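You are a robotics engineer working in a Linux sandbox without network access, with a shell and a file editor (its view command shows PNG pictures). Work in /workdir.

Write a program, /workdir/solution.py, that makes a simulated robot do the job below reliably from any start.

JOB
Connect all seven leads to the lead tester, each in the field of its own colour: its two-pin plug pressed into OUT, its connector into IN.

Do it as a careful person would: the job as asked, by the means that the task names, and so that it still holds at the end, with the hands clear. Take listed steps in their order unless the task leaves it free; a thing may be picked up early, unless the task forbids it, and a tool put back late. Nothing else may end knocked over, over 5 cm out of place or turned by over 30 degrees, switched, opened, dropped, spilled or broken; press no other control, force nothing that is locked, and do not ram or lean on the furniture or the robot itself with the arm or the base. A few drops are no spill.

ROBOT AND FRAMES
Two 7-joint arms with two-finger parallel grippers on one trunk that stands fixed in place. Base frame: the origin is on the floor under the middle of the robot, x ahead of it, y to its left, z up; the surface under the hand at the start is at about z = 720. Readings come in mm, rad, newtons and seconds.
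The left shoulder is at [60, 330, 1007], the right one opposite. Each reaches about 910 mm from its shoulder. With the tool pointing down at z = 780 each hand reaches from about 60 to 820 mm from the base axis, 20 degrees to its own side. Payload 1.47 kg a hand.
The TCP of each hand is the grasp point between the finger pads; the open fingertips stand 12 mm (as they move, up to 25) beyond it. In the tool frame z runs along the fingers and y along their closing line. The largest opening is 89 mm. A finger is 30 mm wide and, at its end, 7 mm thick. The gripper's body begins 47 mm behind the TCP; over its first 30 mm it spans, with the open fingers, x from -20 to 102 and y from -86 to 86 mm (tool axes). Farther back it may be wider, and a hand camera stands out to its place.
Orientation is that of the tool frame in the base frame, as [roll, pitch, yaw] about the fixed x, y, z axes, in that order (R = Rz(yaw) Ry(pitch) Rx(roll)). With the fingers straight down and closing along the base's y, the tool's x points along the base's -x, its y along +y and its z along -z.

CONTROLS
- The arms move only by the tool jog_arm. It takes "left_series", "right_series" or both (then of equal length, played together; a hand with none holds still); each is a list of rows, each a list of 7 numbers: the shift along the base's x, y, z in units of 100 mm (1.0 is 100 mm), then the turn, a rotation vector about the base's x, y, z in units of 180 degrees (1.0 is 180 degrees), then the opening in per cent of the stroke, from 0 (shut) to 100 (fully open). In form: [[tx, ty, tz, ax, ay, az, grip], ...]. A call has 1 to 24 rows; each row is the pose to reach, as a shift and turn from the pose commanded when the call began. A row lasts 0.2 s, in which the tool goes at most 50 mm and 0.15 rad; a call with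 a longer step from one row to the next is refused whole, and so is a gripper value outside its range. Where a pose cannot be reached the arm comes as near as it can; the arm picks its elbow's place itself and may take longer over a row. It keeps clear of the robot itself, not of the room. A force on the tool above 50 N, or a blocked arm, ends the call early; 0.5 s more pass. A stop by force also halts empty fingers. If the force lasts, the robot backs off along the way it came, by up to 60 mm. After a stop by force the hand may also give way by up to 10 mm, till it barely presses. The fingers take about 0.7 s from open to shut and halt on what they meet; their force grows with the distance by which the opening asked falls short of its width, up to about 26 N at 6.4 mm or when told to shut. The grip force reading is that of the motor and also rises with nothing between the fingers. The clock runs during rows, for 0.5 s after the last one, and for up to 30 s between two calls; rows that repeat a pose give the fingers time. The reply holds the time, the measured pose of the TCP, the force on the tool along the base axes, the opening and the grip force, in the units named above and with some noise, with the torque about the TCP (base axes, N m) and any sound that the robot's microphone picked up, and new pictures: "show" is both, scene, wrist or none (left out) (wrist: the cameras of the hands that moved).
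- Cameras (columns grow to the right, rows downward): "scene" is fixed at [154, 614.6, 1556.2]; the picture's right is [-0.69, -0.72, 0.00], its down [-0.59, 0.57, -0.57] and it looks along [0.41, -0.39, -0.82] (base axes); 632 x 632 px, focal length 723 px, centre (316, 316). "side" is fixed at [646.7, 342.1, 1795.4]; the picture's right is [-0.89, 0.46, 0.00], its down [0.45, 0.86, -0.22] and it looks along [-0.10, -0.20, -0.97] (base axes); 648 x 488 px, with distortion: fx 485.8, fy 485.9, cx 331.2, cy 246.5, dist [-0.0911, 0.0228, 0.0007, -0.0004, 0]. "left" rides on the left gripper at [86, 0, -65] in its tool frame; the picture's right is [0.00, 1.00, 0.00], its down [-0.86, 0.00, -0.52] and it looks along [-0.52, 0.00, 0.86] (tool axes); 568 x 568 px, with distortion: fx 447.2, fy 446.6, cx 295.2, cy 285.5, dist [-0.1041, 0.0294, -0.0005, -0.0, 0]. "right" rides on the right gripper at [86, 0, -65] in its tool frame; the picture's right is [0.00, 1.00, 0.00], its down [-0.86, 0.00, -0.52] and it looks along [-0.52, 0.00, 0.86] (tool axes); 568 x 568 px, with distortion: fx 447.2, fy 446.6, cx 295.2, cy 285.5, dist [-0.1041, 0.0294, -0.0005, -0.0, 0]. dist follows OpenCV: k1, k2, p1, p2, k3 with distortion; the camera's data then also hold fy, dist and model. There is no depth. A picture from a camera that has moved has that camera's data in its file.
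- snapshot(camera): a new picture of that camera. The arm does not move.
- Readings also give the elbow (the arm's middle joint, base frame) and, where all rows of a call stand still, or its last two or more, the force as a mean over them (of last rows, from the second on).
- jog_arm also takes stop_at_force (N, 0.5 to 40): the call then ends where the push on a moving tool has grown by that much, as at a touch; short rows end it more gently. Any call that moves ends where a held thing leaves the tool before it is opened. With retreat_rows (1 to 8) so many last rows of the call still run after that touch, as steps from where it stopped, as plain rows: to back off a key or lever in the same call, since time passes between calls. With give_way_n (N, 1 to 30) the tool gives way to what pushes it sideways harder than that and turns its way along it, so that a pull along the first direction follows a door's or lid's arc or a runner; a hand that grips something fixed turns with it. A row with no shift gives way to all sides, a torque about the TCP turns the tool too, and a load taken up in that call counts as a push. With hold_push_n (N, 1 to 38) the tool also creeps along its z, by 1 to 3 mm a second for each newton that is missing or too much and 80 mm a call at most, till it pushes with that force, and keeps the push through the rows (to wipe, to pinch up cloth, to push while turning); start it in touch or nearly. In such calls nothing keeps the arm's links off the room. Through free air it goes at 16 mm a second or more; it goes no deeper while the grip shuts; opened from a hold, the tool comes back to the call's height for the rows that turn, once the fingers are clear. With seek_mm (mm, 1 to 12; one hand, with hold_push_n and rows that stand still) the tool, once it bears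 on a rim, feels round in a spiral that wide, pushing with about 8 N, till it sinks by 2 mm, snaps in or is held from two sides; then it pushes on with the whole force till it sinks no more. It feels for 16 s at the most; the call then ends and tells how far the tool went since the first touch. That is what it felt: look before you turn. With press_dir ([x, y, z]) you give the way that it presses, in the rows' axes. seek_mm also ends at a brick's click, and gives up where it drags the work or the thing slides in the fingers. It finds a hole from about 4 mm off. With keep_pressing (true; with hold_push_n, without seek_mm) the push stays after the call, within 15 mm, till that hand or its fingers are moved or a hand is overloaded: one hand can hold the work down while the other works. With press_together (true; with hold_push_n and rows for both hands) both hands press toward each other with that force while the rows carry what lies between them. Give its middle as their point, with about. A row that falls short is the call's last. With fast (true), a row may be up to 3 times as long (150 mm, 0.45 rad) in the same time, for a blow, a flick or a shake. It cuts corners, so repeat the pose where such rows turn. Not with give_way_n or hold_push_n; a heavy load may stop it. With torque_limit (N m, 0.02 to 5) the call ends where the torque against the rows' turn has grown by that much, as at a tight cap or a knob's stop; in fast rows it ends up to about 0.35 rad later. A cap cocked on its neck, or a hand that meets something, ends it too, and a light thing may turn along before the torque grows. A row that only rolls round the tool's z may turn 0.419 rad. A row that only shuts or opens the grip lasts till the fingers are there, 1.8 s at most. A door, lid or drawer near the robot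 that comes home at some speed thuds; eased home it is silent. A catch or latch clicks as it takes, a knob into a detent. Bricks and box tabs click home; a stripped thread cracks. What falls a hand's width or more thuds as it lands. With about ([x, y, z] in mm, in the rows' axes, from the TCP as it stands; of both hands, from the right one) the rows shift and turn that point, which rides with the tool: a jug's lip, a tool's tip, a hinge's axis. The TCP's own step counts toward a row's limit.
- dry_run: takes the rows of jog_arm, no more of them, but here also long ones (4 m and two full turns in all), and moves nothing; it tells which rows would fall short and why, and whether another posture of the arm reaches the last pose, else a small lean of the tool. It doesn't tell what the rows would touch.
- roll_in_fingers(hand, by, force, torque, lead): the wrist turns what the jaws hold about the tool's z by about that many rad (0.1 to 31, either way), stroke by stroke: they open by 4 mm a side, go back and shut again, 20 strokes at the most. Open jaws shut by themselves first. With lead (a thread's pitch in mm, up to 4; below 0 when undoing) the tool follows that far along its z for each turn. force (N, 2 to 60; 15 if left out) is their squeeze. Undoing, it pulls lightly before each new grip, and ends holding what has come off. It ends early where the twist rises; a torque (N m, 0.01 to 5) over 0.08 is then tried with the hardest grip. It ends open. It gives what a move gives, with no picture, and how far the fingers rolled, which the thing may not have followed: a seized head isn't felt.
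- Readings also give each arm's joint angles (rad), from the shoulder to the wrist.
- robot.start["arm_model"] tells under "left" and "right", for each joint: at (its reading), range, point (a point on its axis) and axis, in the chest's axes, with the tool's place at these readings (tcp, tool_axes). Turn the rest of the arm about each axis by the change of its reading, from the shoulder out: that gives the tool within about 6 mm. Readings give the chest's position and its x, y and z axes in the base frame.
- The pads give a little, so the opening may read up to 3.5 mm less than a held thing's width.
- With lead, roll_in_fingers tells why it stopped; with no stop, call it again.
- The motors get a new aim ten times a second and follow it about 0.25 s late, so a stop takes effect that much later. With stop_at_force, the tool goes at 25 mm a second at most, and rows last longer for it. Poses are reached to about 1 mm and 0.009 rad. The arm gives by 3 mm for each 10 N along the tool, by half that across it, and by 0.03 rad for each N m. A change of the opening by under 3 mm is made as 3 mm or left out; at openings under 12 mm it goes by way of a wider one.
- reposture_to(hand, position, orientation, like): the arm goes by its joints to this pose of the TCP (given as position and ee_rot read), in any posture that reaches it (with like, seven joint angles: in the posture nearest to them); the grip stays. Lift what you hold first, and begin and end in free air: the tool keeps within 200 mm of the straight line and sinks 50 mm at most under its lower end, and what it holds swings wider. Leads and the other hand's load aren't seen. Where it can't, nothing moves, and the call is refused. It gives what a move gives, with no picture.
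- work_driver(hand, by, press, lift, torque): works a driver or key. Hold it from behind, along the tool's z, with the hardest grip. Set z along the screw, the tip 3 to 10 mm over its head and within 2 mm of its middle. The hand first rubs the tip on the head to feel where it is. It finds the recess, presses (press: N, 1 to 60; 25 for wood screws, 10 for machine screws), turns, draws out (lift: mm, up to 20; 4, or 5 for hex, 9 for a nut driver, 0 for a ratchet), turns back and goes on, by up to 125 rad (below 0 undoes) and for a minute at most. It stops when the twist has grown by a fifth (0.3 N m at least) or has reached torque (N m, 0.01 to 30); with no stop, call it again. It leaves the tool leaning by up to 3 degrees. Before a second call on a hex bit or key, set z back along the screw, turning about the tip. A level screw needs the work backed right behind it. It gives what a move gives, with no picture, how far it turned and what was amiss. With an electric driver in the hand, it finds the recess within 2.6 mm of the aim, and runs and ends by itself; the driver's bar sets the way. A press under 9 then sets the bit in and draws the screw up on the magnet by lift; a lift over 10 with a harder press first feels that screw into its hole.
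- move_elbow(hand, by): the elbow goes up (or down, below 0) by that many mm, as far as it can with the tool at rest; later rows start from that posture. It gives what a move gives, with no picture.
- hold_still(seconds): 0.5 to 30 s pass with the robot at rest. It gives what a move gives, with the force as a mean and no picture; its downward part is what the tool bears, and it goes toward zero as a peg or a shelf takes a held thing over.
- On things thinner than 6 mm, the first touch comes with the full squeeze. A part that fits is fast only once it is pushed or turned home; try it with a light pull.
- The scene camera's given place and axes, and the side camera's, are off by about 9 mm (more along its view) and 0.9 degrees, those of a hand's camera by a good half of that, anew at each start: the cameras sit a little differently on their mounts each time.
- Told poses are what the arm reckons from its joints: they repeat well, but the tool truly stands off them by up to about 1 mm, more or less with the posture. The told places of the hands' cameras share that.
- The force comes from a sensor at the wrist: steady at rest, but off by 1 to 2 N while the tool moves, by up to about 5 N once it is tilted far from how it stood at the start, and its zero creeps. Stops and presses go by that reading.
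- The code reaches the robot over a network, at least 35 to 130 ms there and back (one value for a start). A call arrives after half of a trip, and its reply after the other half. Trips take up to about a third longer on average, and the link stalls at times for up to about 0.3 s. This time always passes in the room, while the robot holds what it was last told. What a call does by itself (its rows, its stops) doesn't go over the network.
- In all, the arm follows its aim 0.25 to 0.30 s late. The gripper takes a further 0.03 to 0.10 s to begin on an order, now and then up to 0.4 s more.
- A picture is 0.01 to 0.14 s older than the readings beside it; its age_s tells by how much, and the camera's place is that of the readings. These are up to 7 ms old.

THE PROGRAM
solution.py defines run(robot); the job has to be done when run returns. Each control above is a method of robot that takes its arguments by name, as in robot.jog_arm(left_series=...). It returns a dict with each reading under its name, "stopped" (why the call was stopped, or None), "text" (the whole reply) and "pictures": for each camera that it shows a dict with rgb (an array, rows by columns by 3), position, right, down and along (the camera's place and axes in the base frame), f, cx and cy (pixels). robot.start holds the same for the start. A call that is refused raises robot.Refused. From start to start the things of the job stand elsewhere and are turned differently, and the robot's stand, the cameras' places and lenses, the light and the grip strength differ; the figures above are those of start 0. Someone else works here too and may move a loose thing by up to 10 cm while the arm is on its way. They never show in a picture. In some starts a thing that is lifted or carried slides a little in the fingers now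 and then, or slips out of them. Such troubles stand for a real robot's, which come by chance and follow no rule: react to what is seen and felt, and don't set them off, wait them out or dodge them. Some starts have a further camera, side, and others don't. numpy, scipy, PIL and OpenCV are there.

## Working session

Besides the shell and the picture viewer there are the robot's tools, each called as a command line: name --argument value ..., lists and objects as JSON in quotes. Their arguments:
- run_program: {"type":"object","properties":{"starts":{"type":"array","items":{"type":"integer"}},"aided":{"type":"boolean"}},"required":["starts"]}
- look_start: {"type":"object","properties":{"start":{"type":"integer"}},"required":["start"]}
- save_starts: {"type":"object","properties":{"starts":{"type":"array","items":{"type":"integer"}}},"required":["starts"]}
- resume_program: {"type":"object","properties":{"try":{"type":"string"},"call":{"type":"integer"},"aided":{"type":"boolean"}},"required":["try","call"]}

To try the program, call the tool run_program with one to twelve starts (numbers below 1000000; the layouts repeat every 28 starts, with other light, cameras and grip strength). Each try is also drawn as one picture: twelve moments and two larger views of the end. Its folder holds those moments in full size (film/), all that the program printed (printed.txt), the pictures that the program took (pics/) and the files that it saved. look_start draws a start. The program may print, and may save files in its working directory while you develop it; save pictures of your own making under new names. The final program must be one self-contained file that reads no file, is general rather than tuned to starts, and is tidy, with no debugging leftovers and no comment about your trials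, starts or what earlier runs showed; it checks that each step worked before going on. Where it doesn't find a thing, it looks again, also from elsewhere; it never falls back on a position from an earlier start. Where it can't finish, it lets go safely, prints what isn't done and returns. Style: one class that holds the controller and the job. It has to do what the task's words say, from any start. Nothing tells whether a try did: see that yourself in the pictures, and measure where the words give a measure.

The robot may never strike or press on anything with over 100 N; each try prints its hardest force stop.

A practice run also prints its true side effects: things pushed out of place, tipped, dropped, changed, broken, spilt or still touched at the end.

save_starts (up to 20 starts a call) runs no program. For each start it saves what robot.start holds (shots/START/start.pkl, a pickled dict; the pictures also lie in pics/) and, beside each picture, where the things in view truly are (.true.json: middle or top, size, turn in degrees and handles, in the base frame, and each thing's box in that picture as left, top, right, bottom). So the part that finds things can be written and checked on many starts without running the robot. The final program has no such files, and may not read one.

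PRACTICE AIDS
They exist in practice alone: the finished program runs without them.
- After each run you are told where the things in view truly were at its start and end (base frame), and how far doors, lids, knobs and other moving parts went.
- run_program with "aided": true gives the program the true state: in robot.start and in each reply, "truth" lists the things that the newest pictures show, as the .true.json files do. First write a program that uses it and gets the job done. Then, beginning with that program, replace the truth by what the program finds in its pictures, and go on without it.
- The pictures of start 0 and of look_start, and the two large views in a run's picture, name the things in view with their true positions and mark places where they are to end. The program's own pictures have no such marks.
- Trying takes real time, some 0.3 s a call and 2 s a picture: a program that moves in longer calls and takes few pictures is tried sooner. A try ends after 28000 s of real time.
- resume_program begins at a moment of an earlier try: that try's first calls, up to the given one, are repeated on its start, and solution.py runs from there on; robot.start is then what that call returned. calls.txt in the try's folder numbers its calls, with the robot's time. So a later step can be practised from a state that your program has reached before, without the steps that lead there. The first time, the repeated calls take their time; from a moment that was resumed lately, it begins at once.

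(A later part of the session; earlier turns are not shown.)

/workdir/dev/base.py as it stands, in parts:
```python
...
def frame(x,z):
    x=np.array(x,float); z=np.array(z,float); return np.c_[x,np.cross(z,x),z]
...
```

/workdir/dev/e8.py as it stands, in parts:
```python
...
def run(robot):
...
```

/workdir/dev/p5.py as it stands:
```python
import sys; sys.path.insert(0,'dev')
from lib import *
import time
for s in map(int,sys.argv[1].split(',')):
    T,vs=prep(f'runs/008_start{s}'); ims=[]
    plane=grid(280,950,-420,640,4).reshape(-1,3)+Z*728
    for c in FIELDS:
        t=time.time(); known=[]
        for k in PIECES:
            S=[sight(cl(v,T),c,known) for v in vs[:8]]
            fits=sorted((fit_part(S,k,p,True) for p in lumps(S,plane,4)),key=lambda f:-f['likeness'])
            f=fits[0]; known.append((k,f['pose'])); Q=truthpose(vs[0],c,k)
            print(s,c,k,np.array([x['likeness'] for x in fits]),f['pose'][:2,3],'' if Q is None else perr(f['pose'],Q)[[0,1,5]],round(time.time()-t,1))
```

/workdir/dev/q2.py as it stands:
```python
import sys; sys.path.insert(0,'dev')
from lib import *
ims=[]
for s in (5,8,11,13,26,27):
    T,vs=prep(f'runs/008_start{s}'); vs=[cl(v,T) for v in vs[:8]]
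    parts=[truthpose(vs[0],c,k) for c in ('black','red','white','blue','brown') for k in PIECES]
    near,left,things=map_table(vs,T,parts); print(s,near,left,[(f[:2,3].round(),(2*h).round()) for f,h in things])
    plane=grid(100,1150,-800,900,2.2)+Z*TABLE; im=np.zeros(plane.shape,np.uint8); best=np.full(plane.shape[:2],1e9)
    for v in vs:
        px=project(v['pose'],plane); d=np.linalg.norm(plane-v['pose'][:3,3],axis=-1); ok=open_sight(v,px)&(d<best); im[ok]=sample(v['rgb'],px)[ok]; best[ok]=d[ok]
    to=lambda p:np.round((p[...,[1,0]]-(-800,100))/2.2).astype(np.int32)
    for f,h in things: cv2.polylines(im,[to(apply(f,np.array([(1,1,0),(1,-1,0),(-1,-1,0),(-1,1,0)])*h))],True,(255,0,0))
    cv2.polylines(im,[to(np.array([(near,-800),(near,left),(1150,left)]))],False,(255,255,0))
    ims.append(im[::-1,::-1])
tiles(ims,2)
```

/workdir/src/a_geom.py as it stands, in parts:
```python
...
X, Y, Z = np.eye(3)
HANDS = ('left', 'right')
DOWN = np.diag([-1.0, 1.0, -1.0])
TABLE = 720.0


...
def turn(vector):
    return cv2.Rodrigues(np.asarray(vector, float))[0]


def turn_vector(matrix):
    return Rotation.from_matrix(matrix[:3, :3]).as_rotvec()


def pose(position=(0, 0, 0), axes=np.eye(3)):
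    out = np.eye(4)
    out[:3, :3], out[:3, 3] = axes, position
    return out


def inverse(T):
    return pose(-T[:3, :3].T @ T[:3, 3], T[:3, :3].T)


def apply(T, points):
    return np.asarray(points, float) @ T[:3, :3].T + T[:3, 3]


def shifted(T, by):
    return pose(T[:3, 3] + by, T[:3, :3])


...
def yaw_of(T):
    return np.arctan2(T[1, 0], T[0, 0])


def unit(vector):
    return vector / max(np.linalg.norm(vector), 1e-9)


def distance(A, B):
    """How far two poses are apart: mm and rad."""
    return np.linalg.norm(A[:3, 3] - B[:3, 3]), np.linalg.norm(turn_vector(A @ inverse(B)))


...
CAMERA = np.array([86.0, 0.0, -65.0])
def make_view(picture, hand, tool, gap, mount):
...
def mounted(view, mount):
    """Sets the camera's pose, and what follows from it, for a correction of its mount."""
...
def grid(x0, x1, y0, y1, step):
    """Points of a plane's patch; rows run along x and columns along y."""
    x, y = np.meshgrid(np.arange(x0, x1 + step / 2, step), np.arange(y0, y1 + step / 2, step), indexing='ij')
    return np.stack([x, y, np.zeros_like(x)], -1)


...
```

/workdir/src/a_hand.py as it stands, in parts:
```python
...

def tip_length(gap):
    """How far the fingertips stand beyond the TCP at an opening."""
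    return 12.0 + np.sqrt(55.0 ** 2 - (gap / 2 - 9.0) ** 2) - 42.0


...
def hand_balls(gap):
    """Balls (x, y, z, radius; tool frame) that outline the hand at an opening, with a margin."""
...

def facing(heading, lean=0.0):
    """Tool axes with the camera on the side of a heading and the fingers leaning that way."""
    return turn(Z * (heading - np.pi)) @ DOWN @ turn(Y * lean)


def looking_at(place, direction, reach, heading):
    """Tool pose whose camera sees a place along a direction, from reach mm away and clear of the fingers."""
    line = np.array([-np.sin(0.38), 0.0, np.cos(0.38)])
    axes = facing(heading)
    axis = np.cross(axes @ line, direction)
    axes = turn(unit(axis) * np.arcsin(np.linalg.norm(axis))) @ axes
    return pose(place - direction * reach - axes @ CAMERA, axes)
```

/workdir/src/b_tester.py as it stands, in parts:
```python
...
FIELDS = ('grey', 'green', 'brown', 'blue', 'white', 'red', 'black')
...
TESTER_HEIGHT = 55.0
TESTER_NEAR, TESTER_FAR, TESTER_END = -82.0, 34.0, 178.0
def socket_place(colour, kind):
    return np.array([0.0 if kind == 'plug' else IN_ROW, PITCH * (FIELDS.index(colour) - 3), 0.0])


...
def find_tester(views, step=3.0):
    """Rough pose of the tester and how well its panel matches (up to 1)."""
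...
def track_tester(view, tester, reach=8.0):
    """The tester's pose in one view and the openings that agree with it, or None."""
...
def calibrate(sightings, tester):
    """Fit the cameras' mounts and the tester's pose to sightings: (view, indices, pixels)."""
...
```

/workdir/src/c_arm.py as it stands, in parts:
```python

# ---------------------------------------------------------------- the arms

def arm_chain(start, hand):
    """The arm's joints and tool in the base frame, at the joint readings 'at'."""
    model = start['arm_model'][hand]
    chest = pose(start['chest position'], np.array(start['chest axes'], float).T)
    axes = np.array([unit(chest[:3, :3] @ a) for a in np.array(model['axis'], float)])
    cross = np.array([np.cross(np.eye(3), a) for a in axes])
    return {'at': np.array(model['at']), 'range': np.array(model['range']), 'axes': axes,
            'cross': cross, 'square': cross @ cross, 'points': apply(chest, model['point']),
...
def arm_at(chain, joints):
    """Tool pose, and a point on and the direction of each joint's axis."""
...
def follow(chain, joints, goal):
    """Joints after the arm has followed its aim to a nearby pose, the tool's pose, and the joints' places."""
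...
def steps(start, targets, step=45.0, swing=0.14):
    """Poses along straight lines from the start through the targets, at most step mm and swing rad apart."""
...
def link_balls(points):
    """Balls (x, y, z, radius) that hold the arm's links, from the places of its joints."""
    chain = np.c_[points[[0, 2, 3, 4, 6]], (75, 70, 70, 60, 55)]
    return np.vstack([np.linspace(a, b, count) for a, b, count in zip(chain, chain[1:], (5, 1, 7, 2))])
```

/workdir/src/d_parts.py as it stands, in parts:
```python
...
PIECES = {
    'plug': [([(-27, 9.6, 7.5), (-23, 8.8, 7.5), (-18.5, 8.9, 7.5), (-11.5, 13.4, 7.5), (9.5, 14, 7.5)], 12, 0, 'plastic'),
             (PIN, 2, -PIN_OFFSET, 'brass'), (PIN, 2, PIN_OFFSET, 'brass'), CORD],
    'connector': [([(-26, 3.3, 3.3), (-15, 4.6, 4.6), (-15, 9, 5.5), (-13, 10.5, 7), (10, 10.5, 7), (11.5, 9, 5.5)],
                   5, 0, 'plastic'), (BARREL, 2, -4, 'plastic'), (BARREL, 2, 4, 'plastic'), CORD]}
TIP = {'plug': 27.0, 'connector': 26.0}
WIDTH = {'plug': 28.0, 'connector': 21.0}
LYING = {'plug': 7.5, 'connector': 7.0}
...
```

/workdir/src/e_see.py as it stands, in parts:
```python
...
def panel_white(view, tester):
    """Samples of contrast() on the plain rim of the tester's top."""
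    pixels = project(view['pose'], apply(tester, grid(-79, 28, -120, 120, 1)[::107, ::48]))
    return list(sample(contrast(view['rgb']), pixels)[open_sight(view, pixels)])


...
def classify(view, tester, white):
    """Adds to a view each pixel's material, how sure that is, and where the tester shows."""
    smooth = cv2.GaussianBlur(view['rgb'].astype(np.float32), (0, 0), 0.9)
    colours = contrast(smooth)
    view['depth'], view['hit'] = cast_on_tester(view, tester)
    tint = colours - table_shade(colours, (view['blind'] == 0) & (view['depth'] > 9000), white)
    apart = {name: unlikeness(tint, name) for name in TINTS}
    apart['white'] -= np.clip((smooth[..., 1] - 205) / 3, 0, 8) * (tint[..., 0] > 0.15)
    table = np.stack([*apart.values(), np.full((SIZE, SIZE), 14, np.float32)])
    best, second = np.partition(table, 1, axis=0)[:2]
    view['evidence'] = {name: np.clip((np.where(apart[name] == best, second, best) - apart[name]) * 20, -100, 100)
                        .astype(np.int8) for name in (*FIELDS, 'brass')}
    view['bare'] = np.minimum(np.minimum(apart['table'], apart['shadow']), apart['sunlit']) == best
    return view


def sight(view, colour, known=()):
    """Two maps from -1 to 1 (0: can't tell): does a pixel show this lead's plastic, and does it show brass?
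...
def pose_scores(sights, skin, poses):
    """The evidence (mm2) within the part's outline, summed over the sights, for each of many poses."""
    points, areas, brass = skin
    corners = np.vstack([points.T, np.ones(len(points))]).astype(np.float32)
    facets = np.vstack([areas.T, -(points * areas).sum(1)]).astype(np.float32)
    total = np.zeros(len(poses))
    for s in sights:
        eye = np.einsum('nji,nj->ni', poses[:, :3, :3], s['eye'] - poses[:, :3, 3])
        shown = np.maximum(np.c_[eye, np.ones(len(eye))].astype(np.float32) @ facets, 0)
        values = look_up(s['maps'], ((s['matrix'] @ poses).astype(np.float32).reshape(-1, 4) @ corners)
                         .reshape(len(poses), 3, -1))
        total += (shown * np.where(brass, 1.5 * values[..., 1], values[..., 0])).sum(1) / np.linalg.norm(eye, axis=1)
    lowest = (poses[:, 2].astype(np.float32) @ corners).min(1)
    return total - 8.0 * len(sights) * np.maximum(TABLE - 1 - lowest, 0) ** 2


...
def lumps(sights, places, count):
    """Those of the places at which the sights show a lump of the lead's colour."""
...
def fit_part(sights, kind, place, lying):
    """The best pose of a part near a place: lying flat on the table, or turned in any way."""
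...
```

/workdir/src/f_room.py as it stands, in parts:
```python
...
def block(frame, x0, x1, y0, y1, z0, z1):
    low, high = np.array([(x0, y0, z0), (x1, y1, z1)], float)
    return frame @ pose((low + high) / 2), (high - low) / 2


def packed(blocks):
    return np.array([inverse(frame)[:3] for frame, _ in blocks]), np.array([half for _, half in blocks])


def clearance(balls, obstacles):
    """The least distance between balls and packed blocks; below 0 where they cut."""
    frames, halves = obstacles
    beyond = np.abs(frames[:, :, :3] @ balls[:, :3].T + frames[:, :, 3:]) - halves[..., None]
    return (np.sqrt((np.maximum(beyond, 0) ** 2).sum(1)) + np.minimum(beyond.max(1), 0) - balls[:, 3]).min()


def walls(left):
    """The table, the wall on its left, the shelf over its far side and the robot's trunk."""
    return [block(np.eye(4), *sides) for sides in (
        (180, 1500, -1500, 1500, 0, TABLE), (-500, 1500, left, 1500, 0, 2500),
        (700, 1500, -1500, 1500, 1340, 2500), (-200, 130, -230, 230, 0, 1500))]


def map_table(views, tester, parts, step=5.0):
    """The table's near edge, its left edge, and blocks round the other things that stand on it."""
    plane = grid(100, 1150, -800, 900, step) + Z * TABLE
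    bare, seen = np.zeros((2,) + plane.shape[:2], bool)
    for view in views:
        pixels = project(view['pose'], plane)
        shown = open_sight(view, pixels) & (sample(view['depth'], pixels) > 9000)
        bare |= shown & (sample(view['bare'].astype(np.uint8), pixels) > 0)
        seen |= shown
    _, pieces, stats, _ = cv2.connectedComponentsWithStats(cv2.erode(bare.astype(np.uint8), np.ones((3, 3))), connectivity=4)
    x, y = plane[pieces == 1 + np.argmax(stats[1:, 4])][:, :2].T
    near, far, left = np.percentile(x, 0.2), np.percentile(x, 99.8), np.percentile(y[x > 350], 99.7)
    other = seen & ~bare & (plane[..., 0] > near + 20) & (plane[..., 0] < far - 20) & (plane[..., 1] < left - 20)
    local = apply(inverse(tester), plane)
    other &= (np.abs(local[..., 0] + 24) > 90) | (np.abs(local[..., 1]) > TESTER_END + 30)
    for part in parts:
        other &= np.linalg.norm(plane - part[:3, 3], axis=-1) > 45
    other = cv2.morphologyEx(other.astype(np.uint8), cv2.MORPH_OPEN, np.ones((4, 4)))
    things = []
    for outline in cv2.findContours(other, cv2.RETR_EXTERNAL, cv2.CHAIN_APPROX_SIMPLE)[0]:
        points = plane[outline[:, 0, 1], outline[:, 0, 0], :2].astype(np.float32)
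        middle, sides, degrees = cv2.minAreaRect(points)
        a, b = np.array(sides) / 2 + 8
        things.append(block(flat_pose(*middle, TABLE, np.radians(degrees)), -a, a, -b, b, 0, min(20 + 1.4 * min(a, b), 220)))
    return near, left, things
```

View /workdir/view/a.png

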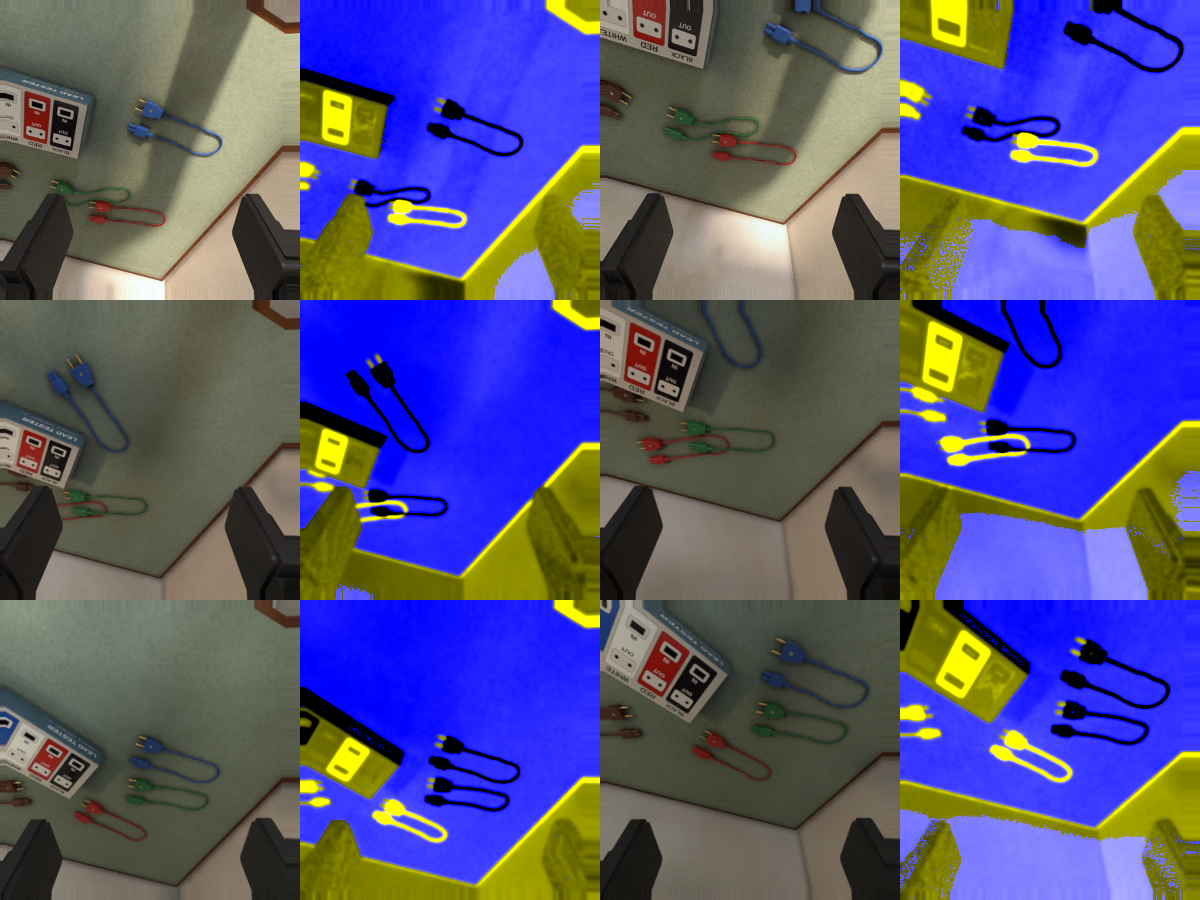

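```bash
cd /workdir; python3 - <<'E'
s=open('src/e_see.py').read()
s=s.replace("""    view['bare'] = np.minimum(np.minimum(apart['table'], apart['shadow']), apart['sunlit']) == best
""","""    view['bare'] = ((np.minimum(np.minimum(apart['table'], apart['shadow']), apart['sunlit']) == best)
                    & (colours[..., 1] < white[1]))
""")
open('src/e_see.py','w').write(s)
E
python3 dev/q2.py; time python3 dev/p5.py 5,8,11,13,26,27 | cut -c1-120 | awk '{print}' | head -90
```

```text
5 230.0 665.0 [(array([ 840., -140.]), array([46., 36., 45.])), (array([ 790., -160.]), array([46., 46., 52.])), (array([ 858., -678.]), array([261., 211., 168.])), (array([ 718., -492.]), array([51., 51., 56.])), (array([ 718., -558.]), array([51., 51., 56.])), (array([ 712., -432.]), array([41., 51., 49.])), (array([ 712., -618.]), array([51., 51., 56.])), (array([668., 395.]), array([56., 41., 49.])), (array([612., 398.]), array([51., 41., 49.])), (array([ 598., -508.]), array([151., 151., 126.])), (array([ 570., -708.]), array([ 96., 201.,  87.]))]
8 230.0 615.0 [(array([ 858., -705.]), array([206., 211., 164.])), (array([ 765., -240.]), array([46., 46., 52.])), (array([ 725., -212.]), array([51., 56., 56.])), (array([ 720., -548.]), array([51., 56., 56.])), (array([ 718., -612.]), array([51., 51., 56.])), (array([ 712., -485.]), array([46., 51., 52.])), (array([ 712., -670.]), array([56., 51., 56.])), (array([682., 310.]), array([56., 41., 49.])), (array([628., 312.]), array([51., 41., 49.])), (array([ 592., -690.]), array([56., 51., 56.])), (array([ 597., -562.]), array([151., 161., 126.])), (array([ 550., -750.]), array([116.,  56.,  59.]))]
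11 230.0 620.0 [(array([ 782., -225.]), array([46., 41., 49.])), (array([ 860., -702.]), array([211., 206., 164.])), (array([768., 212.]), array([51., 41., 49.])), (array([ 730., -235.]), array([46., 46., 52.])), (array([ 720., -608.]), array([51., 46., 52.])), (array([708., 220.]), array([36., 31., 42.])), (array([ 721., -546.]), array([44., 69., 51.])), (array([ 712., -485.]), array([46., 51., 52.])), (array([ 712., -670.]), array([56., 51., 56.])), (array([ 595., -692.]), array([61., 56., 59.])), (array([ 597., -560.]), array([156., 151., 126.])), (array([ 546., -766.]), array([87., 44., 51.]))]
13 225.0 665.0 [(array([ 818., -148.]), array([41., 41., 49.])), (array([ 858., -678.]), array([261., 211., 168.])), (array([ 762., -165.]), array([46., 51., 52.])), (array([ 718., -498.]), array([51., 51., 56.])), (array([ 718., -558.]), array([51., 51., 56.])), (array([ 712., -435.]), array([46., 51., 52.])), (array([ 712., -620.]), array([56., 51., 56.])), (array([668., 365.]), array([56., 41., 49.])), (array([615., 362.]), array([41., 46., 49.])), (array([ 598., -510.]), array([156., 151., 126.])), (array([ 575., -710.]), array([196., 106.,  94.]))]
26 230.0 575.0 [(array([ 855., -730.]), array([156., 206., 129.])), (array([ 762., -160.]), array([36., 31., 42.])), (array([ 718., -138.]), array([41., 41., 49.])), (array([ 719., -599.]), array([44., 69., 51.])), (array([ 718., -660.]), array([56., 51., 56.])), (array([ 712., -538.]), array([51., 51., 56.])), (array([ 712., -722.]), array([61., 51., 56.])), (array([610., 240.]), array([36., 36., 45.])), (array([ 597., -612.]), array([161., 151., 126.])), (array([ 550., -770.]), array([76., 56., 59.]))]
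27 230.0 620.0 [(array([788., 290.]), array([46., 41., 49.])), (array([ 778., -125.]), array([36., 31., 42.])), (array([ 860., -705.]), array([206., 216., 164.])), (array([732., 270.]), array([46., 31., 42.])), (array([ 728., -112.]), array([51., 41., 49.])), (array([ 720., -552.]), array([41., 69., 49.])), (array([ 718., -612.]), array([51., 51., 56.])), (array([ 712., -488.]), array([51., 51., 56.])), (array([ 712., -675.]), array([56., 51., 56.])), (array([ 592., -682.]), array([41., 41., 49.])), (array([ 598., -562.]), array([161., 151., 126.])), (array([ 542., -772.]), array([71., 41., 49.]))]
5 grey plug [0.7  0.7  0.13 0.13] [ 776.8  -155.08]  1.8
5 grey connector [0.76 0.76 0.09 0.04] [ 827.73 -145.61]  2.7
5 green plug [0.72 0.71 0.26 0.25] [608.45 376.71]  0.8
5 green connector [ 0.77  0.77  0.77 -0.17] [658.44 388.46]  1.4
5 brown plug [ 0.74  0.74  0.15 -0.3 ] [740.01  99.98] [-0.03  0.   -1.16] 1.0
5 brown connector [ 0.78  0.06  0.05 -0.09] [785.39 124.31] [ 0.58  0.37 -0.02] 1.9
5 blue plug [0.84 0.84 0.18 0.07] [499.39 352.48] [-1.45  0.46 -0.53] 0.6
5 blue connector [0.83 0.83 0.82 0.49] [550.79 356.59] [-0.6  -0.18 -0.74] 1.3
5 white plug [0.75 0.75 0.1  0.09] [ 388.48 -154.72] [1.02 0.93 0.11] 0.7
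5 white connector [0.77 0.77 0.09 0.04] [ 436.41 -174.47] [0.3  0.73 0.07] 1.4
5 red plug [ 0.69  0.69  0.23 -0.58] [724.22 295.6 ] [-0.64  0.09 -0.09] 1.0
5 red connector [0.63 0.62 0.09 0.04] [774.8  286.76] [-0.49 -1.33 -0.41] 2.0
5 black plug [ 0.5   0.32 -0.15 -0.41] [717.32 -72.95] [ 1.23  0.24 -0.1 ] 1.0
5 black connector [ 0.43  0.27  0.11 -0.19] [765.64 -55.11] [2.26 0.55 0.58] 1.9
8 grey plug [0.69 0.68 0.09 0.09] [ 714.97 -210.34]  1.9
8 grey connector [0.56 0.56 0.07 0.06] [ 753.36 -244.84]  2.7
8 green plug [0.68 0.67 0.26 0.26] [621.95 295.4 ]  0.9
8 green connector [ 0.7   0.7  -0.23 -0.29] [671.92 306.7 ]  1.6
8 brown plug [ 0.74  0.17  0.11 -0.33] [681.68 117.51] [ 0.09  1.41 -1.  ] 0.8
8 brown connector [ 0.73  0.73  0.07 -0.11] [729.21 136.64] [-0.51  2.19  0.  ] 1.6
8 blue plug [0.84 0.83 0.23 0.23] [390.3  241.37] [ 0.51 -1.74  0.41] 0.6
8 blue connector [ 0.81  0.81 -0.32 -0.46] [441.48 247.26] [ 0.63 -1.57 -0.36] 1.1
8 white plug [0.75 0.17 0.14 0.14] [ 492.76 -219.3 ] [-1.02  1.49  0.6 ] 0.9
8 white connector [0.73 0.72 0.12 0.04] [ 543.75 -210.72] [-1.43  1.58  0.38] 1.8
8 red plug [ 0.65  0.2   0.1  -0.57] [734.8 310.7] [ 0.89 -1.53  0.62] 1.0
8 red connector [0.63 0.62 0.1  0.03] [783.44 327.64] [ 0.85 -1.89 -0.29] 1.9
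8 black plug [ 0.62  0.34 -0.12 -0.21] [ 674.43 -122.54] [-0.23  1.65 -0.54] 1.0
8 black connector [0.56 0.1  0.05 0.01] [ 725.2  -114.37] [-0.02  1.83  0.29] 1.9
11 grey plug [0.77 0.77 0.19 0.19] [ 720.92 -231.64]  1.9
11 grey connector [ 0.81  0.06 -0.03 -0.29] [ 772.79 -230.89]  2.7
11 green plug [0.76 0.76 0.27 0.27] [705.68 212.09]  1.0
11 green connector [ 0.74  0.73  0.73 -0.21] [756.95 211.85]  1.8
11 brown plug [0.85 0.84 0.19 0.18] [707.7   85.39] [ 1.27  0.65 -0.8 ] 1.0
11 brown connector [0.87 0.87 0.35 0.  ] [756.48  69.43] [ 0.98  1.84 -0.38] 1.6
11 blue plug [0.84 0.84 0.25 0.24] [430.59 322.21] [-2.22 -0.33  0.34] 0.6
11 blue connector [ 0.88  0.86 -0.33 -0.4 ] [481.97 325.58] [-1.62 -0.97 -0.39] 1.2
11 white plug [ 0.81  0.1  -0.03 -0.55] [ 412.14 -202.14] [ 0.85  0.18 -0.32] 0.8
11 white connector [0.75 0.74 0.13 0.01] [ 459.87 -222.2 ] [0.7  0.41 0.22] 1.6
11 red plug [0.74 0.74 0.22 0.15] [726.41 317.87] [-1.72  0.85  2.04] 1.0
11 red connector [0.68 0.68 0.15 0.06] [775.25 332.24] [-1.38 -0.43  0.5 ] 1.9
11 black plug [ 0.77 -0.04 -0.04 -0.41] [ 601.78 -204.46] [ 1.53 -0.81 -0.7 ] 0.9
11 black connector [0.64 0.63 0.33 0.11] [ 653.24 -205.59] [ 1.4  -0.27  0.35] 1.8
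13 grey plug [ 0.71  0.7   0.16 -0.55] [ 750.41 -160.77]  1.7
13 grey connector [0.81 0.8  0.08 0.04] [ 805.13 -153.47]  2.6
13 green plug [0.68 0.67 0.22 0.22] [607.26 355.68]  0.8
13 green connector [ 0.83  0.83  0.82 -0.15] [658.31 361.42]  1.5
13 brown plug [ 0.81  0.81  0.19 -0.19] [752.83 175.83] [-1.21  1.13 -1.03] 1.0
13 brown connector [ 0.81  0.8  -0.07 -0.16] [803.72 170.88] [-2.2   2.2  -0.21] 1.9
13 blue plug [0.83 0.83 0.22 0.22] [414.61 368.63] [-0.6   0.64 -0.15] 0.6
13 blue connector [ 0.87  0.87 -0.21 -0.23] [466.19 372.59] [ 0.42  0.17 -0.31] 1.1
13 white plug [0.85 0.16 0.15 0.14] [ 486.97 -173.04] [-1.27  0.73 -0.89] 0.9
13 white connector [0.84 0.83 0.15 0.  ] [ 536.33 -188.2 ] [-0.62  1.56 -0.15] 1.8
13 red plug [0.57 0.57 0.2  0.16] [733.16 350.39] [ 1.6  -0.21  0.3 ] 0.9
13 red connector [0.55 0.55 0.13 0.06] [782.44 364.25] [ 1.35 -1.91 -0.92] 1.9
13 black plug [ 0.62  0.35 -0.04 -0.42] [702.45 -71.38] [-0.14  1.59 -0.75] 1.1
13 black connector [ 0.56  0.34  0.05 -0.32] [753.62 -66.45] [-0.96  2.62  0.94] 2.0
26 grey plug [ 0.6   0.07 -0.04 -0.55] [ 703.89 -137.87]  1.7
26 grey connector [0.58 0.57 0.05 0.03] [ 749.48 -162.92]  2.5
26 green plug [0.69 0.68 0.21 0.21] [550.56 224.96]  1.0
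26 green connector [ 0.61  0.61 -0.23 -0.26] [601.84 234.38]  2.0
26 brown plug [ 0.82  0.07 -0.14 -0.37] [741.81   7.6 ] [ 2.54  0.59 -1.85] 0.5
26 brown connector [0.74 0.19 0.15 0.12] [792.31  -3.39] [ 2.47  1.09 -1.05] 1.0
26 blue plug [0.78 0.78 0.12 0.08] [373.07  99.03] [-3.83  1.55  0.46] 0.6
26 blue connector [ 0.75  0.75 -0.37 -0.38] [414.1  130.79] [-3.62  1.44  0.15] 1.2
26 white plug [ 0.73  0.73  0.05 -0.65] [ 384.31 -171.74] [ 1.29 -0.08  1.  ] 0.7
26 white connector [ 0.71  0.7  -0.01 -0.85] [ 435.03 -182.87] [ 0.14 -0.    0.47] 1.3
26 red plug [0.58 0.55 0.12 0.11] [742.14 210.2 ] [-4.01  3.31 -0.44] 0.9
26 red connector [0.54 0.53 0.06 0.  ] [782.65 244.04] [-3.57  3.62  0.54] 1.7
26 black plug [ 0.59  0.24 -0.02 -0.42] [ 605.78 -260.59] [ 0.44 -0.76 -0.66] 0.9
26 black connector [ 0.45  0.18  0.13 -0.05] [ 657.16 -258.19] [   6.71    2.2  -170.2 ] 1.7
27 grey plug [ 0.7   0.    0.   -0.59] [ 715.85 -110.13]  1.7
27 grey connector [0.69 0.69 0.08 0.03] [ 765.04 -128.04]  2.5
27 green plug [0.72 0.69 0.23 0.23] [729.58 253.73]  1.0
27 green connector [ 0.79  0.79  0.78 -0.27] [778.03 285.86]  1.8
27 brown plug [ 0.66  0.66  0.17 -0.56] [705.64 118.25] [-1.12 -1.41 -1.4 ] 1.0
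27 brown connector [ 0.83  0.31 -0.3  -0.35] [756.17 128.46] [-1.78 -0.76 -0.56] 1.7
27 blue plug [0.86 0.86 0.11 0.1 ] [426.01 183.78] [-0.43  0.94 -0.15] 0.8
27 blue connector [ 0.77  0.76 -0.27 -0.32] [468.21 153.84] [-0.6   1.06  0.72] 1.6
27 white plug [0.8  0.77 0.11 0.07] [ 469.28 -225.4 ] [-2.32 -0.65  0.39] 0.7
27 white connector [0.81 0.81 0.06 0.02] [ 520.23 -235.22] [-2.16 -0.57  0.4 ] 1.6
27 red plug [ 0.56  0.13 -0.4  -0.57] [820.97 173.13] [1.8  1.17 0.78] 1.0
27 red connector [ 0.56  0.56  0.12 -0.46] [863.08 203.35] [1.68 1.39 0.67] 1.9
27 black plug [ 0.73  0.28  0.07 -0.44] [ 604.78 -216.51] [-1.51 -0.78 -0.83] 1.0
27 black connector [0.54 0.54 0.27 0.18] [ 657.54 -219.16] [-2.16 -1.54  0.22] 1.9
real	1m18.393s
user	2m27.543s
sys	0m0.629s
```

```bash
cd /workdir; cat >> src/c_arm.py <<'E'


def posture_near(chain, joints, goal):
    """Joints that put the tool at a pose, found from a starting posture; None where that fails."""
    endless = dict(chain, range=chain['range'] * np.array([1, 1, 1, 1, 1, 1, 9])[:, None])
    at = arm_at(chain, joints)[0]
    for aim in steps(at, [goal], 150, 0.4) + [goal]:
        joints, at, _ = follow(endless, joints, aim)
    joints = np.append(joints[:6], (joints[6] + np.pi) % (2 * np.pi) - np.pi)
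    return joints if has_arrived(chain, joints, at, goal) else None


def has_arrived(chain, joints, at, goal):
    """Is the tool at its goal, with some travel left in every joint and a bend in the elbow?"""
    low, high = chain['range'].T
    return (np.abs(at - goal)[:3].max() < 1.5 and np.abs(at - goal)[:3, :3].max() < 0.01
            and (joints > low + 0.05).all() and (joints < high - 0.05).all() and joints[3] > 0.65)


def rehearse(chain, joints, legs):
    """The joints after some legs, each (targets, opening, obstacles); None where the arm can't follow or would touch."""
    start = arm_at(chain, joints)[0]
    for targets, gap, obstacles in legs:
        for goal in steps(start, targets):
            before = joints
            joints, at, points = follow(chain, joints, goal)
            if (not has_arrived(chain, joints, at, goal) or np.abs(joints - before).max() > 0.5
                    or clearance(np.vstack([hand_at(goal, gap), link_balls(points)]), obstacles) < 0):
                return None
        start = targets[-1]
    return joints


def raised(chain, tool, gap):
    """The pose over a tool pose from which the hand can travel above everything on the table."""
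    tool = shifted(tool, Z * max(TRAVEL_HEIGHT + 5 - lowest(hand_at(tool, gap)), 0))
    stretch = apply(tool, -247 * Z) - chain['points'][0]
    excess = np.linalg.norm(stretch[:2]) - np.sqrt(max(670 ** 2 - stretch[2] ** 2, 0))
    return shifted(tool, -unit(stretch * (1, 1, 0)) * max(excess, 0))
E
python3 - <<'E'
s=open('/workdir/src/c_arm.py').read()
s=s.replace("""# ---------------------------------------------------------------- the arms
""","""# ---------------------------------------------------------------- the arms
# Postures are given for the right arm; the left one mirrors them.

MIRROR = {'right': np.ones(7), 'left': np.array([-1.0, 1, -1, 1, -1, 1, -1])}
PARKED = np.array([-0.05, -0.7, 0.0, 2.3, 0.0, 1.45, -2.3])
SWIVELS = [np.array([0.4 + 0.8 * k, 0.3, -k, 1.7, 0.3 * k, 1.2, -2.0]) for k in (0.0, 0.6, -0.6, 1.2, -1.2)]
TRAVEL_HEIGHT = TABLE + 280

""")
open('/workdir/src/c_arm.py','w').write(s)
s=open('/workdir/src/a_hand.py').read()
s=s.replace("""def facing(""","""def hand_at(tool, gap):
    balls = hand_balls(round(gap))
    return np.c_[apply(tool, balls[:, :3]), balls[:, 3]]


def lowest(balls):
    return (balls[:, 2] - balls[:, 3]).min()


def facing(""")
open('/workdir/src/a_hand.py','w').write(s)
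E
cat > src/g_grips.py <<'E'


# ---------------------------------------------------------------- grips
# A grip is the tool's pose in the part's frame. The fingers take a part by its narrow sides and slant in from its
# cord's end, so that the hand clears the table where the part lies flat and the tester where it stands upright.

FINGER_FRONT = {'plug': 7.0, 'connector': 8.5}
SEATED = {'plug': 10.0, 'connector': 12.0}


def slanted_grip(lean, front, depth, gap):
    """Fingers that lean from square to the part; their lower corners are at a depth, their upper ones at x = front."""
    x, z = X * np.cos(lean) + Z * np.sin(lean), X * np.sin(lean) - Z * np.cos(lean)
    corner = X * (front - 30 * np.cos(lean)) + Z * depth
    return pose(corner + 15 * x - tip_length(gap) * z, np.c_[x, np.cross(z, x), z])


def rolled(part, angle):
    return part @ pose(axes=turn(X * angle))


def upright(tester, colour, kind, height):
    """The pose of a part that stands over its socket at a height, its upper face toward the robot."""
    return tester @ pose(socket_place(colour, kind) + Z * height, np.c_[-Z, -Y, -X])


def part_block(kind, part):
    return block(part, -30, TIP[kind], -WIDTH[kind] / 2, WIDTH[kind] / 2, -LYING[kind], LYING[kind])


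def way_in(pick, reach):
    """The pose from which the open fingers come down round a part."""
    return shifted(pick, unit(Z - pick[:3, 1] * pick[2, 1]) * reach)
E
cat > src/h_job.py <<'E'


# ---------------------------------------------------------------- the job

class Setback(Exception):
    """A step didn't work."""


class LeadJob:
    def __init__(self, robot):
        self.robot, self.now = robot, robot.start
        self.chains = {hand: arm_chain(robot.start, hand) for hand in HANDS}
        self.openings = {hand: OPEN for hand in HANDS}
        self.mounts = {hand: np.eye(4) for hand in HANDS}
        self.whites = {}
        self.tester = None
        self.room = walls(560)
        self.loose = {}
        self.seated = set()

    # ------------------------------------------------------------ controls

    def tool(self, hand):
        return pose(self.now[hand + '_position'], Rotation.from_euler('xyz', self.now[hand + '_ee_rot']).as_matrix())

    def joints(self, hand):
        return np.array(self.now[hand + '_joint angles'])

    def gap(self, hand):
        return self.now[hand + '_finger_gap']

    def move(self, hand, *targets, opening=None, step=45.0, swing=0.14, rest=0, **options):
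        """Takes the tool along straight lines through the targets; returns why it was stopped, or None."""
        if opening is not None:
            self.openings[hand] = opening
        path = steps(self.tool(hand), targets or [self.tool(hand)], step, swing)
        path += path[-1:] * rest
        while path:
            start = self.tool(hand)
            rows = [[*(goal - start)[:3, 3] / 100, *turn_vector(goal @ inverse(start)) / np.pi,
                     100 * self.openings[hand] / OPEN] for goal in path[:20]]
            path = path[20:]
            self.now = self.robot.jog_arm(**{hand + '_series': np.array(rows).tolist()}, **options)
            if self.now['stopped']:
                return self.now['stopped']
        return None

    def go(self, hand, *targets, **options):
        stopped = self.move(hand, *targets, **options)
        if stopped:
            raise Setback(stopped)

    def reposture(self, hand, goal, joints):
        try:
            self.now = self.robot.reposture_to(hand=hand, position=goal[:3, 3].tolist(), like=joints.tolist(),
                                               orientation=Rotation.from_matrix(goal[:3, :3]).as_euler('xyz').tolist())
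        except self.robot.Refused:
            return False
        return not self.now['stopped']

    def look(self, hand):
        picture = self.robot.snapshot(camera=hand)['pictures'][hand]
        view = make_view(picture, hand, self.tool(hand), self.gap(hand), self.mounts[hand])
        return classify(view, self.tester, self.whites[hand]) if self.whites else view

    # ------------------------------------------------------------ getting about

    def parked(self, hand):
        return arm_at(self.chains[hand], PARKED * MIRROR[hand])

    def solids(self, hand, without=None):
        """Blocks round all that this hand may not touch."""
        tool, points, _ = self.parked(other(hand))
        blocks = self.room + [block(tool, -60, 115, -95, 95, -190, 30)]
        blocks += [block(pose(ball[:3]), *np.tile((-ball[3], ball[3]), 3)) for ball in link_balls(points)[::2]]
        if self.tester is not None:
            blocks.append(block(self.tester, TESTER_NEAR, TESTER_FAR, -TESTER_END, TESTER_END, -TESTER_HEIGHT, 0))
        blocks += [part_block(end[1], part) for end, part in self.loose.items() if end != without]
        return blocks + [part_block(kind, upright(self.tester, colour, kind, SEATED[kind])) for colour, kind in self.seated]

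    def cords(self):
        """Blocks round the room that cords may take up."""
        blocks = [block(np.eye(4), 180, 1500, -1500, 1500, 0, TABLE + 70)]
        for colour in {colour for colour, _ in self.seated}:
            blocks.append(block(self.tester @ pose(socket_place(colour, 'plug')), -130, 70, -90, 90, 0, 200))
        return blocks

    def ways(self, hand, goal, legs):
        """Ways of the empty hand to a pose from which the legs can be run.

        Each is (targets, posture): the posture, if any, is taken by the joints at the second target."""
        chain, gap, solids = self.chains[hand], self.openings[hand], self.solids(hand)
        near, wide = packed(solids), packed(solids + self.cords())
        up, over = raised(chain, self.tool(hand), gap), raised(chain, goal, gap)
        if rehearse(chain, self.joints(hand), [([goal], gap, wide)] + legs) is not None:
            yield [goal], None
        if rehearse(chain, self.joints(hand), [([up], gap, near), ([over], gap, wide), ([goal], gap, near)] + legs) is not None:
            yield [up, over, goal], None
        for swivel in SWIVELS:
            posture = posture_near(chain, swivel * MIRROR[hand], over)
            if posture is not None and rehearse(chain, posture, [([goal], gap, near)] + legs) is not None:
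                yield [up, over, goal], posture

    def visit(self, hand, goal, legs=()):
        """Brings the empty hand to a pose from which the legs can be run; False where there is no way."""
        for targets, posture in self.ways(hand, goal, list(legs)):
            self.park(other(hand))
            if posture is not None:
                self.rise(hand)
                if not self.reposture(hand, targets[1], posture):
                    self.park(hand)
                    if not self.reposture(hand, targets[1], posture):
                        continue
            self.go(hand, *(targets if posture is None else [goal]))
            return True
        return False

    def rise(self, hand):
        up = raised(self.chains[hand], self.tool(hand), self.openings[hand])
        if distance(up, self.tool(hand))[0] > 8:
            self.go(hand, up)

    def park(self, hand):
        home = self.parked(hand)[0]
        if distance(home, self.tool(hand))[0] > 15:
            self.rise(hand)
            if not self.reposture(hand, home, PARKED * MIRROR[hand]):
                self.go(hand, home)

    def view_of(self, hand, place, direction, reach):
        """A view of a place along a direction, or None where the hand can't take one."""
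        heading = yaw_of(self.tool(hand))
        for change in np.radians((0, 35, -35, 70, -70, 110, -110, 180)):
            goal = looking_at(place, unit(np.array(direction, float)), reach, heading + change)
            if any(posture is None for _, posture in itertools.islice(self.ways(hand, goal, []), 1)):
                self.visit(hand, goal)
                return self.look(hand)
        goal = looking_at(place, unit(np.array(direction, float)), reach, np.pi + SIDE[hand] * 0.7)
        return self.look(hand) if self.visit(hand, goal) else None

    # ------------------------------------------------------------ taking stock

    def survey(self):
        views = []
        for hand in HANDS:
            for x, y, lean in ((380, 300, 0), (520, 290, -0.17), (520, 60, -0.17), (370, 60, 0)):
                place = (x, SIDE[hand] * y + (40 if y < 100 else 0), 1060)
                if self.visit(hand, pose(place, facing(np.pi + SIDE[hand] * 0.44, lean))):
                    views.append(self.look(hand))
        return views

    def take_stock(self):
        views = self.survey()
        self.tester, match = find_tester(views)
        if match < 0.3:
            raise Setback('the tester is not in sight')
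        close = []
        for hand in HANDS[::-1]:
            place = apply(self.tester, (-28, SIDE[hand] * 70, 0))
            for heading, lean, reach in ((10, 0, 260), (10, -35, 200), (60, 25, 200), (100, 50, 190)):
                axes = facing(np.pi + SIDE[hand] * np.radians(heading), np.radians(lean))
                if self.visit(hand, pose(place - axes @ (CAMERA + reach * np.array([-0.34, 0, 0.94])), axes)):
                    close.append(self.look(hand))
        for reach in (14.0, 5.0):
            tracks = [(view, track_tester(view, self.tester, reach)) for view in views + close]
            self.tester, self.mounts = calibrate([(view, *track[1:]) for view, track in tracks if track], self.tester)
            for view in views + close:
                mounted(view, self.mounts[view['hand']])
        self.whites = {hand: np.median([white for view in views + close if view['hand'] == hand
                                        for white in panel_white(view, self.tester)], axis=0) for hand in HANDS}
        views = [classify(view, self.tester, self.whites[view['hand']]) for view in views]
        for colour in FIELDS:
            self.find_lead(views, colour)
        _, left, things = map_table(views, self.tester, self.loose.values())
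        self.room = walls(left) + things

    def find_lead(self, views, colour):
        """Notes where the ends of a lead lie flat on the table."""
        plane = grid(240, 980, -520, 680, 4).reshape(-1, 3) + Z * (TABLE + 8)
        known = []
        for kind in PIECES:
            sights = [sight(view, colour, known) for view in views]
            fits = [fit_part(sights, kind, place, True) for place in lumps(sights, plane, 4)]
            best = max(fits, key=lambda fit: fit['likeness'], default=None)
            self.loose.pop((colour, kind), None)
            if best and best['likeness'] > 0.3:
                self.loose[colour, kind] = best['pose']
                known.append((kind, best['pose']))

    def known(self, colour, kind):
        """The other end of a lead, as far as its pose is known."""
        mate = (colour, 'connector' if kind == 'plug' else 'plug')
        if mate in self.seated:
            return [(mate[1], upright(self.tester, *mate, SEATED[mate[1]]))]
        return [(mate[1], self.loose[mate])] if mate in self.loose else []

    def fit_near(self, views, colour, kind, place):
        """The best fit of a part about a place, lying flat or not."""
        sights = [sight(view, colour, self.known(colour, kind)) for view in views]
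        room = (grid(-48, 48, -48, 48, 4)[:, :, None] + Z * np.arange(-40, 44, 4)[:, None]).reshape(-1, 3) + place
        fits = []
        for lump in lumps(sights, room[room[:, 2] > TABLE + 4], 2):
            flat, free = (fit_part(sights, kind, lump, lying) for lying in (True, False))
            fits.append(flat if flat['score'] > 0.93 * free['score'] else free)
        return max(fits, key=lambda fit: fit['likeness'], default=None)

    def find_connector(self, hand, colour):
        """Looks for the connector of a lead whose plug is in; returns the views that show it."""
        plug = self.tester @ pose(socket_place(colour, 'plug'))
        views = [self.view_of(hand, apply(plug, (-120, side * 70, -40)), plug[:3, :3] @ (0.2, -side * 0.1, -1), 400)
                 for side in (-SIDE[hand], SIDE[hand])]
        views = [view for view in views if view]
        room = (grid(-300, 300, -300, 300, 5)[:, :, None] + Z * np.arange(-47, 30, 8)[:, None]).reshape(-1, 3)
        room = apply(plug, room[np.linalg.norm(room, axis=1) < 310])
        sights = [sight(view, colour, self.known(colour, 'connector')) for view in views]
        fits = [fit_part(sights, 'connector', place, False) for place in lumps(sights, room, 4)]
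        for fit in sorted(fits, key=lambda fit: -fit['likeness'])[:2]:
            place = fit['pose'][:3, 3]
            close = [self.view_of(hand, place, plug[:3, :3] @ (0.25, side * 0.45, -1), 260) for side in (SIDE[hand], -SIDE[hand])]
            close = [view for view in close if view]
            fit = self.fit_near(views + close, colour, 'connector', place)
            if fit and fit['likeness'] > 0.35:
                self.loose[colour, 'connector'] = fit['pose']
                return close
        raise Setback('the connector is not in sight')

    # ------------------------------------------------------------ putting an end in

    def carry_route(self, end, pick, grip):
        """Targets from where a part is picked up to a stand over its socket."""
        colour, kind = end
        over = upright(self.tester, colour, kind, TIP[kind] + 45) @ grip
        gate = shifted(over, self.tester[:3, :3] @ ((-170, 0, 10) if kind == 'plug' else (-50, 0, 10)))
        lifted = shifted(pick, Z * max(TABLE + 125 - pick[2, 3], 40))
        x, y, _ = apply(inverse(self.tester), lifted[:3, 3])
        if kind == 'plug' and x > -140:
            corner = apply(self.tester, (-170, np.sign(y) * max(abs(y), TESTER_END + 60), 80))
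            return [lifted, pose(corner, steps(lifted, [gate], 1e9, distance(lifted, gate)[1] / 1.9)[0][:3, :3]), gate, over]
        return [lifted, gate, over]

    def transfer_legs(self, hand, end, pick, grip):
        solids, width = packed(self.solids(hand, end)), WIDTH[end[1]]
        home = upright(self.tester, *end, SEATED[end[1]] + 1) @ grip
        return [([pick], width + 16, solids), (self.carry_route(end, pick, grip) + [home], width, solids),
                ([home @ pose(-60 * Z)], width + 8, solids)]

    def picks(self, end, part):
        """Ways to take a part such that it can go in, the best first: (tool pose, grip)."""
        kind, width = end[1], WIDTH[end[1]]
        solids, found = packed(self.solids('left', end)), []
        for lean, roll, face in itertools.product((60, 52, 44, 36), (0, 15, -15), (0, 180)):
            for depth in (-10, -8, -6, -4):
                grip = slanted_grip(np.radians(lean), FINGER_FRONT[kind], depth, width)
                pick = rolled(part, np.radians(face + roll)) @ grip
                if pick[2, 2] < -0.4 and all(clearance(hand_at(pick, gap), solids) > 1.0 for gap in (width, width + 16)):
                    found.append(((60 - lean) / 8 + abs(roll) / 10 + (depth + 10) / 3 - 2 * pick[2, 0], pick, grip))
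                    break
        return [choice[1:] for choice in sorted(found, key=lambda choice: choice[0])]

    def plan_transfer(self, end, part):
        hands = sorted(HANDS, key=lambda hand: -SIDE[hand] * (part[1, 3] + apply(self.tester, socket_place(*end))[1]))
        for pick, grip in self.picks(end, part)[:8]:
            for hand in hands:
                legs = self.transfer_legs(hand, end, pick, grip)
                if any(self.ways(hand, way_in(pick, 70), legs)):
                    return hand, pick, grip, legs
        return None

    def take(self, hand, end, pick, legs, views):
        """Looks at a part once more from over it, and grips it; returns the pose at which it did so."""
        colour, kind = end
        self.visit(hand, way_in(pick, 70), legs)
        self.go(hand, opening=WIDTH[kind] + 16)
        views = views + [self.look(hand)]
        before = self.loose[end]
        fit = self.fit_near(views, colour, kind, before[:3, 3])
        if not fit or fit['likeness'] < 0.3:
            raise Setback('not where it was')
        part = self.loose[end] = min(fit['pose'], rolled(fit['pose'], np.pi), key=lambda part: distance(part, before)[1])
        pick = min((choice for choice in self.picks(end, part)), key=lambda choice: distance(choice[0], pick)[1])
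        self.go(hand, way_in(pick[0], 25))
        self.go(hand, pick[0], stop_at_force=8)
        self.go(hand, opening=0)
        if abs(self.gap(hand) - WIDTH[kind]) > 2:
            raise Setback('missed')
        return pick

    def press_in(self, hand, end, grip):
        colour, kind = end
        track = track_tester(self.look(hand), self.tester)
        self.go(hand, upright(self.tester, colour, kind, TIP[kind] + 5) @ grip, step=20)
        self.move(hand, rest=1, hold_push_n=24, press_dir=[0, 0, -1], seek_mm=4)
        height = (inverse(self.tester) @ self.tool(hand) @ inverse(grip))[2, 3]
        if height > SEATED[kind] + 3:
            raise Setback('not in')
        self.seated.add(end)
        del self.loose[end]
        self.go(hand, opening=WIDTH[kind] + 8)
        self.go(hand, self.tool(hand) @ pose(-60 * Z), step=20)

    def put_in(self, end, views):
        plan = self.plan_transfer(end, self.loose[end])
        if not plan:
            raise Setback('no way')
        hand, pick, grip, legs = plan
        pick, grip = self.take(hand, end, pick, legs, views)
        route = self.carry_route(end, pick, grip)
        self.go(hand, route[0], step=25)
        self.look(hand)
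        self.go(hand, *route[1:], step=30, swing=0.12)
        self.press_in(hand, end, grip)
        self.go(hand, raised(self.chains[hand], self.tool(hand), OPEN), opening=OPEN)
        return hand

    def connect(self, colour):
        hand = self.put_in((colour, 'plug'), [])
        self.loose.pop((colour, 'connector'), None)
        self.put_in((colour, 'connector'), self.find_connector(hand, colour))
E
python3 - <<'E'
s=open('/workdir/src/a_geom.py').read()
s=s.replace("""HANDS = ('left', 'right')
""","""HANDS = ('left', 'right')
SIDE = {'left': 1, 'right': -1}
OPEN = 88.9
""")
open('/workdir/src/a_geom.py','w').write(s)
s=open('/workdir/src/a_hand.py').read()
s=s.replace("""def tip_length(""","""def other(hand):
    return HANDS[1 - HANDS.index(hand)]


def tip_length(""")
open('/workdir/src/a_hand.py','w').write(s)
s=open('/workdir/src/e_see.py').read()
s=s.replace("""    lowest = (poses[:, 2].astype(np.float32) @ corners).min(1)
    return total - 8.0 * len(sights) * np.maximum(TABLE - 1 - lowest, 0) ** 2""","""    bottom = (poses[:, 2].astype(np.float32) @ corners).min(1)
    return total - 8.0 * len(sights) * np.maximum(TABLE - 1 - bottom, 0) ** 2""")
open('/workdir/src/e_see.py','w').write(s)
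s=open('/workdir/src/f_room.py').read()
s=s.replace("other = ","rest = ").replace("other &=","rest &=").replace("other.astype","rest.astype").replace("findContours(other","findContours(rest")
open('/workdir/src/f_room.py','w').write(s)
E
grep -n "other" src/f_room.py; cat runs/010_start0/calls.txt | head -20; ls runs/010_start0 | head; grep -o "heard[^']*" runs/007_start0/log.txt runs/009_start0/log.txt runs/010_start0/log.txt | head; tail -8 runs/010_start0/log.txt | cut -c1-700
```

```text
30:    """The table's near edge, its left edge, and blocks round the other things that stand on it."""
1 3.0 s jog_arm
2 6.2 s jog_arm
3 6.3 s snapshot
4 7.5 s jog_arm
5 8.9 s jog_arm
6 10.1 s jog_arm
7 10.1 s snapshot
8 12.8 s jog_arm
9 18.0 s jog_arm
10 18.0 s snapshot
11 18.8 s jog_arm
12 19.6 s jog_arm
13 19.7 s snapshot
14 23.7 s jog_arm
15 23.8 s snapshot
16 24.6 s jog_arm
17 26.0 s jog_arm
18 26.2 s snapshot
19 27.1 s jog_arm
20 27.9 s jog_arm
calls.txt
film
film.png
log.txt
pics
printed.txt
solution.py
v001_right_pre.pkl
v002_right_grip.pkl
v003_side_.pkl
runs/007_start0/log.txt:heard: snap
right n=1 t=57.9 real=0.7 p=[579.9  46.6 831.6] err=[0.5 0.5 0.2] [ 0.002 -0.001  0.003] F=[0.5, -0.8, -1.6] gap=28.1 q=[ 0.32  0.56  0.36  1.86 -1.04  0.45 -1.83]  
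right n=1 t=58.7 real=0.7 p=[579.2  45.6 826.9] err=[-0.2 -0.5 -0.5] [ 0.002 -0.001  0.003] F=[0.8, -1.0, -1.6] gap=28.1 q=[ 0.32  0.56  0.36  1.87 -1.06  0.45 -1.82]  
{'name': 'white lead plug', 'centre': [600.0, 49.0, 807.0], 'size': [29.0, 15.0, 54.0], 'yaw': 100.0, 'tilt': 2, 'foot_top_z': [779.0, 834.0]}
raw (0, 0, 0) 2 real=5.8 [573.8, 48.8, 816.0] [-3.126, 0.539, -2.964] [1.3, -1.4, 0.0] 28.1 ['time_s: 66.5', 'the right tool went since the first touch: [-6.1, 2.9, -6.3]', 'stopped in row 2 (right hand): it sank and bears again, or is held from two sides; the commanded pose is now the measured one']
{'name': 'white lead plug', 'centre': [595.0, 52.0, 797.0], 'size': [29.0, 15.0, 54.0], 'yaw': 100.0, 'tilt': 6, 'foot_top_z': [768.0, 825.0]}
raw (0, 0, 0) 1 real=0.5 [573.7, 48.8, 816.0] [-3.126, 0.539, -2.964] [1.4, -0.9, -0.6] 28.1 ['time_s: 67.4']
raw (0, 0, 32) 4 real=1.2 [573.8, 48.4, 847.9] [-3.126, 0.539, -2.964] [0.7, -1.1, -1.6] 28.1 ['time_s: 68.8']
{'name': 'white lead plug', 'centre': [595.0, 51.0, 829.0], 'size': [29.0, 15.0, 54.0], 'yaw': 99.0, 'tilt': 7, 'foot_top_z': [800.0, 857.0]}
```

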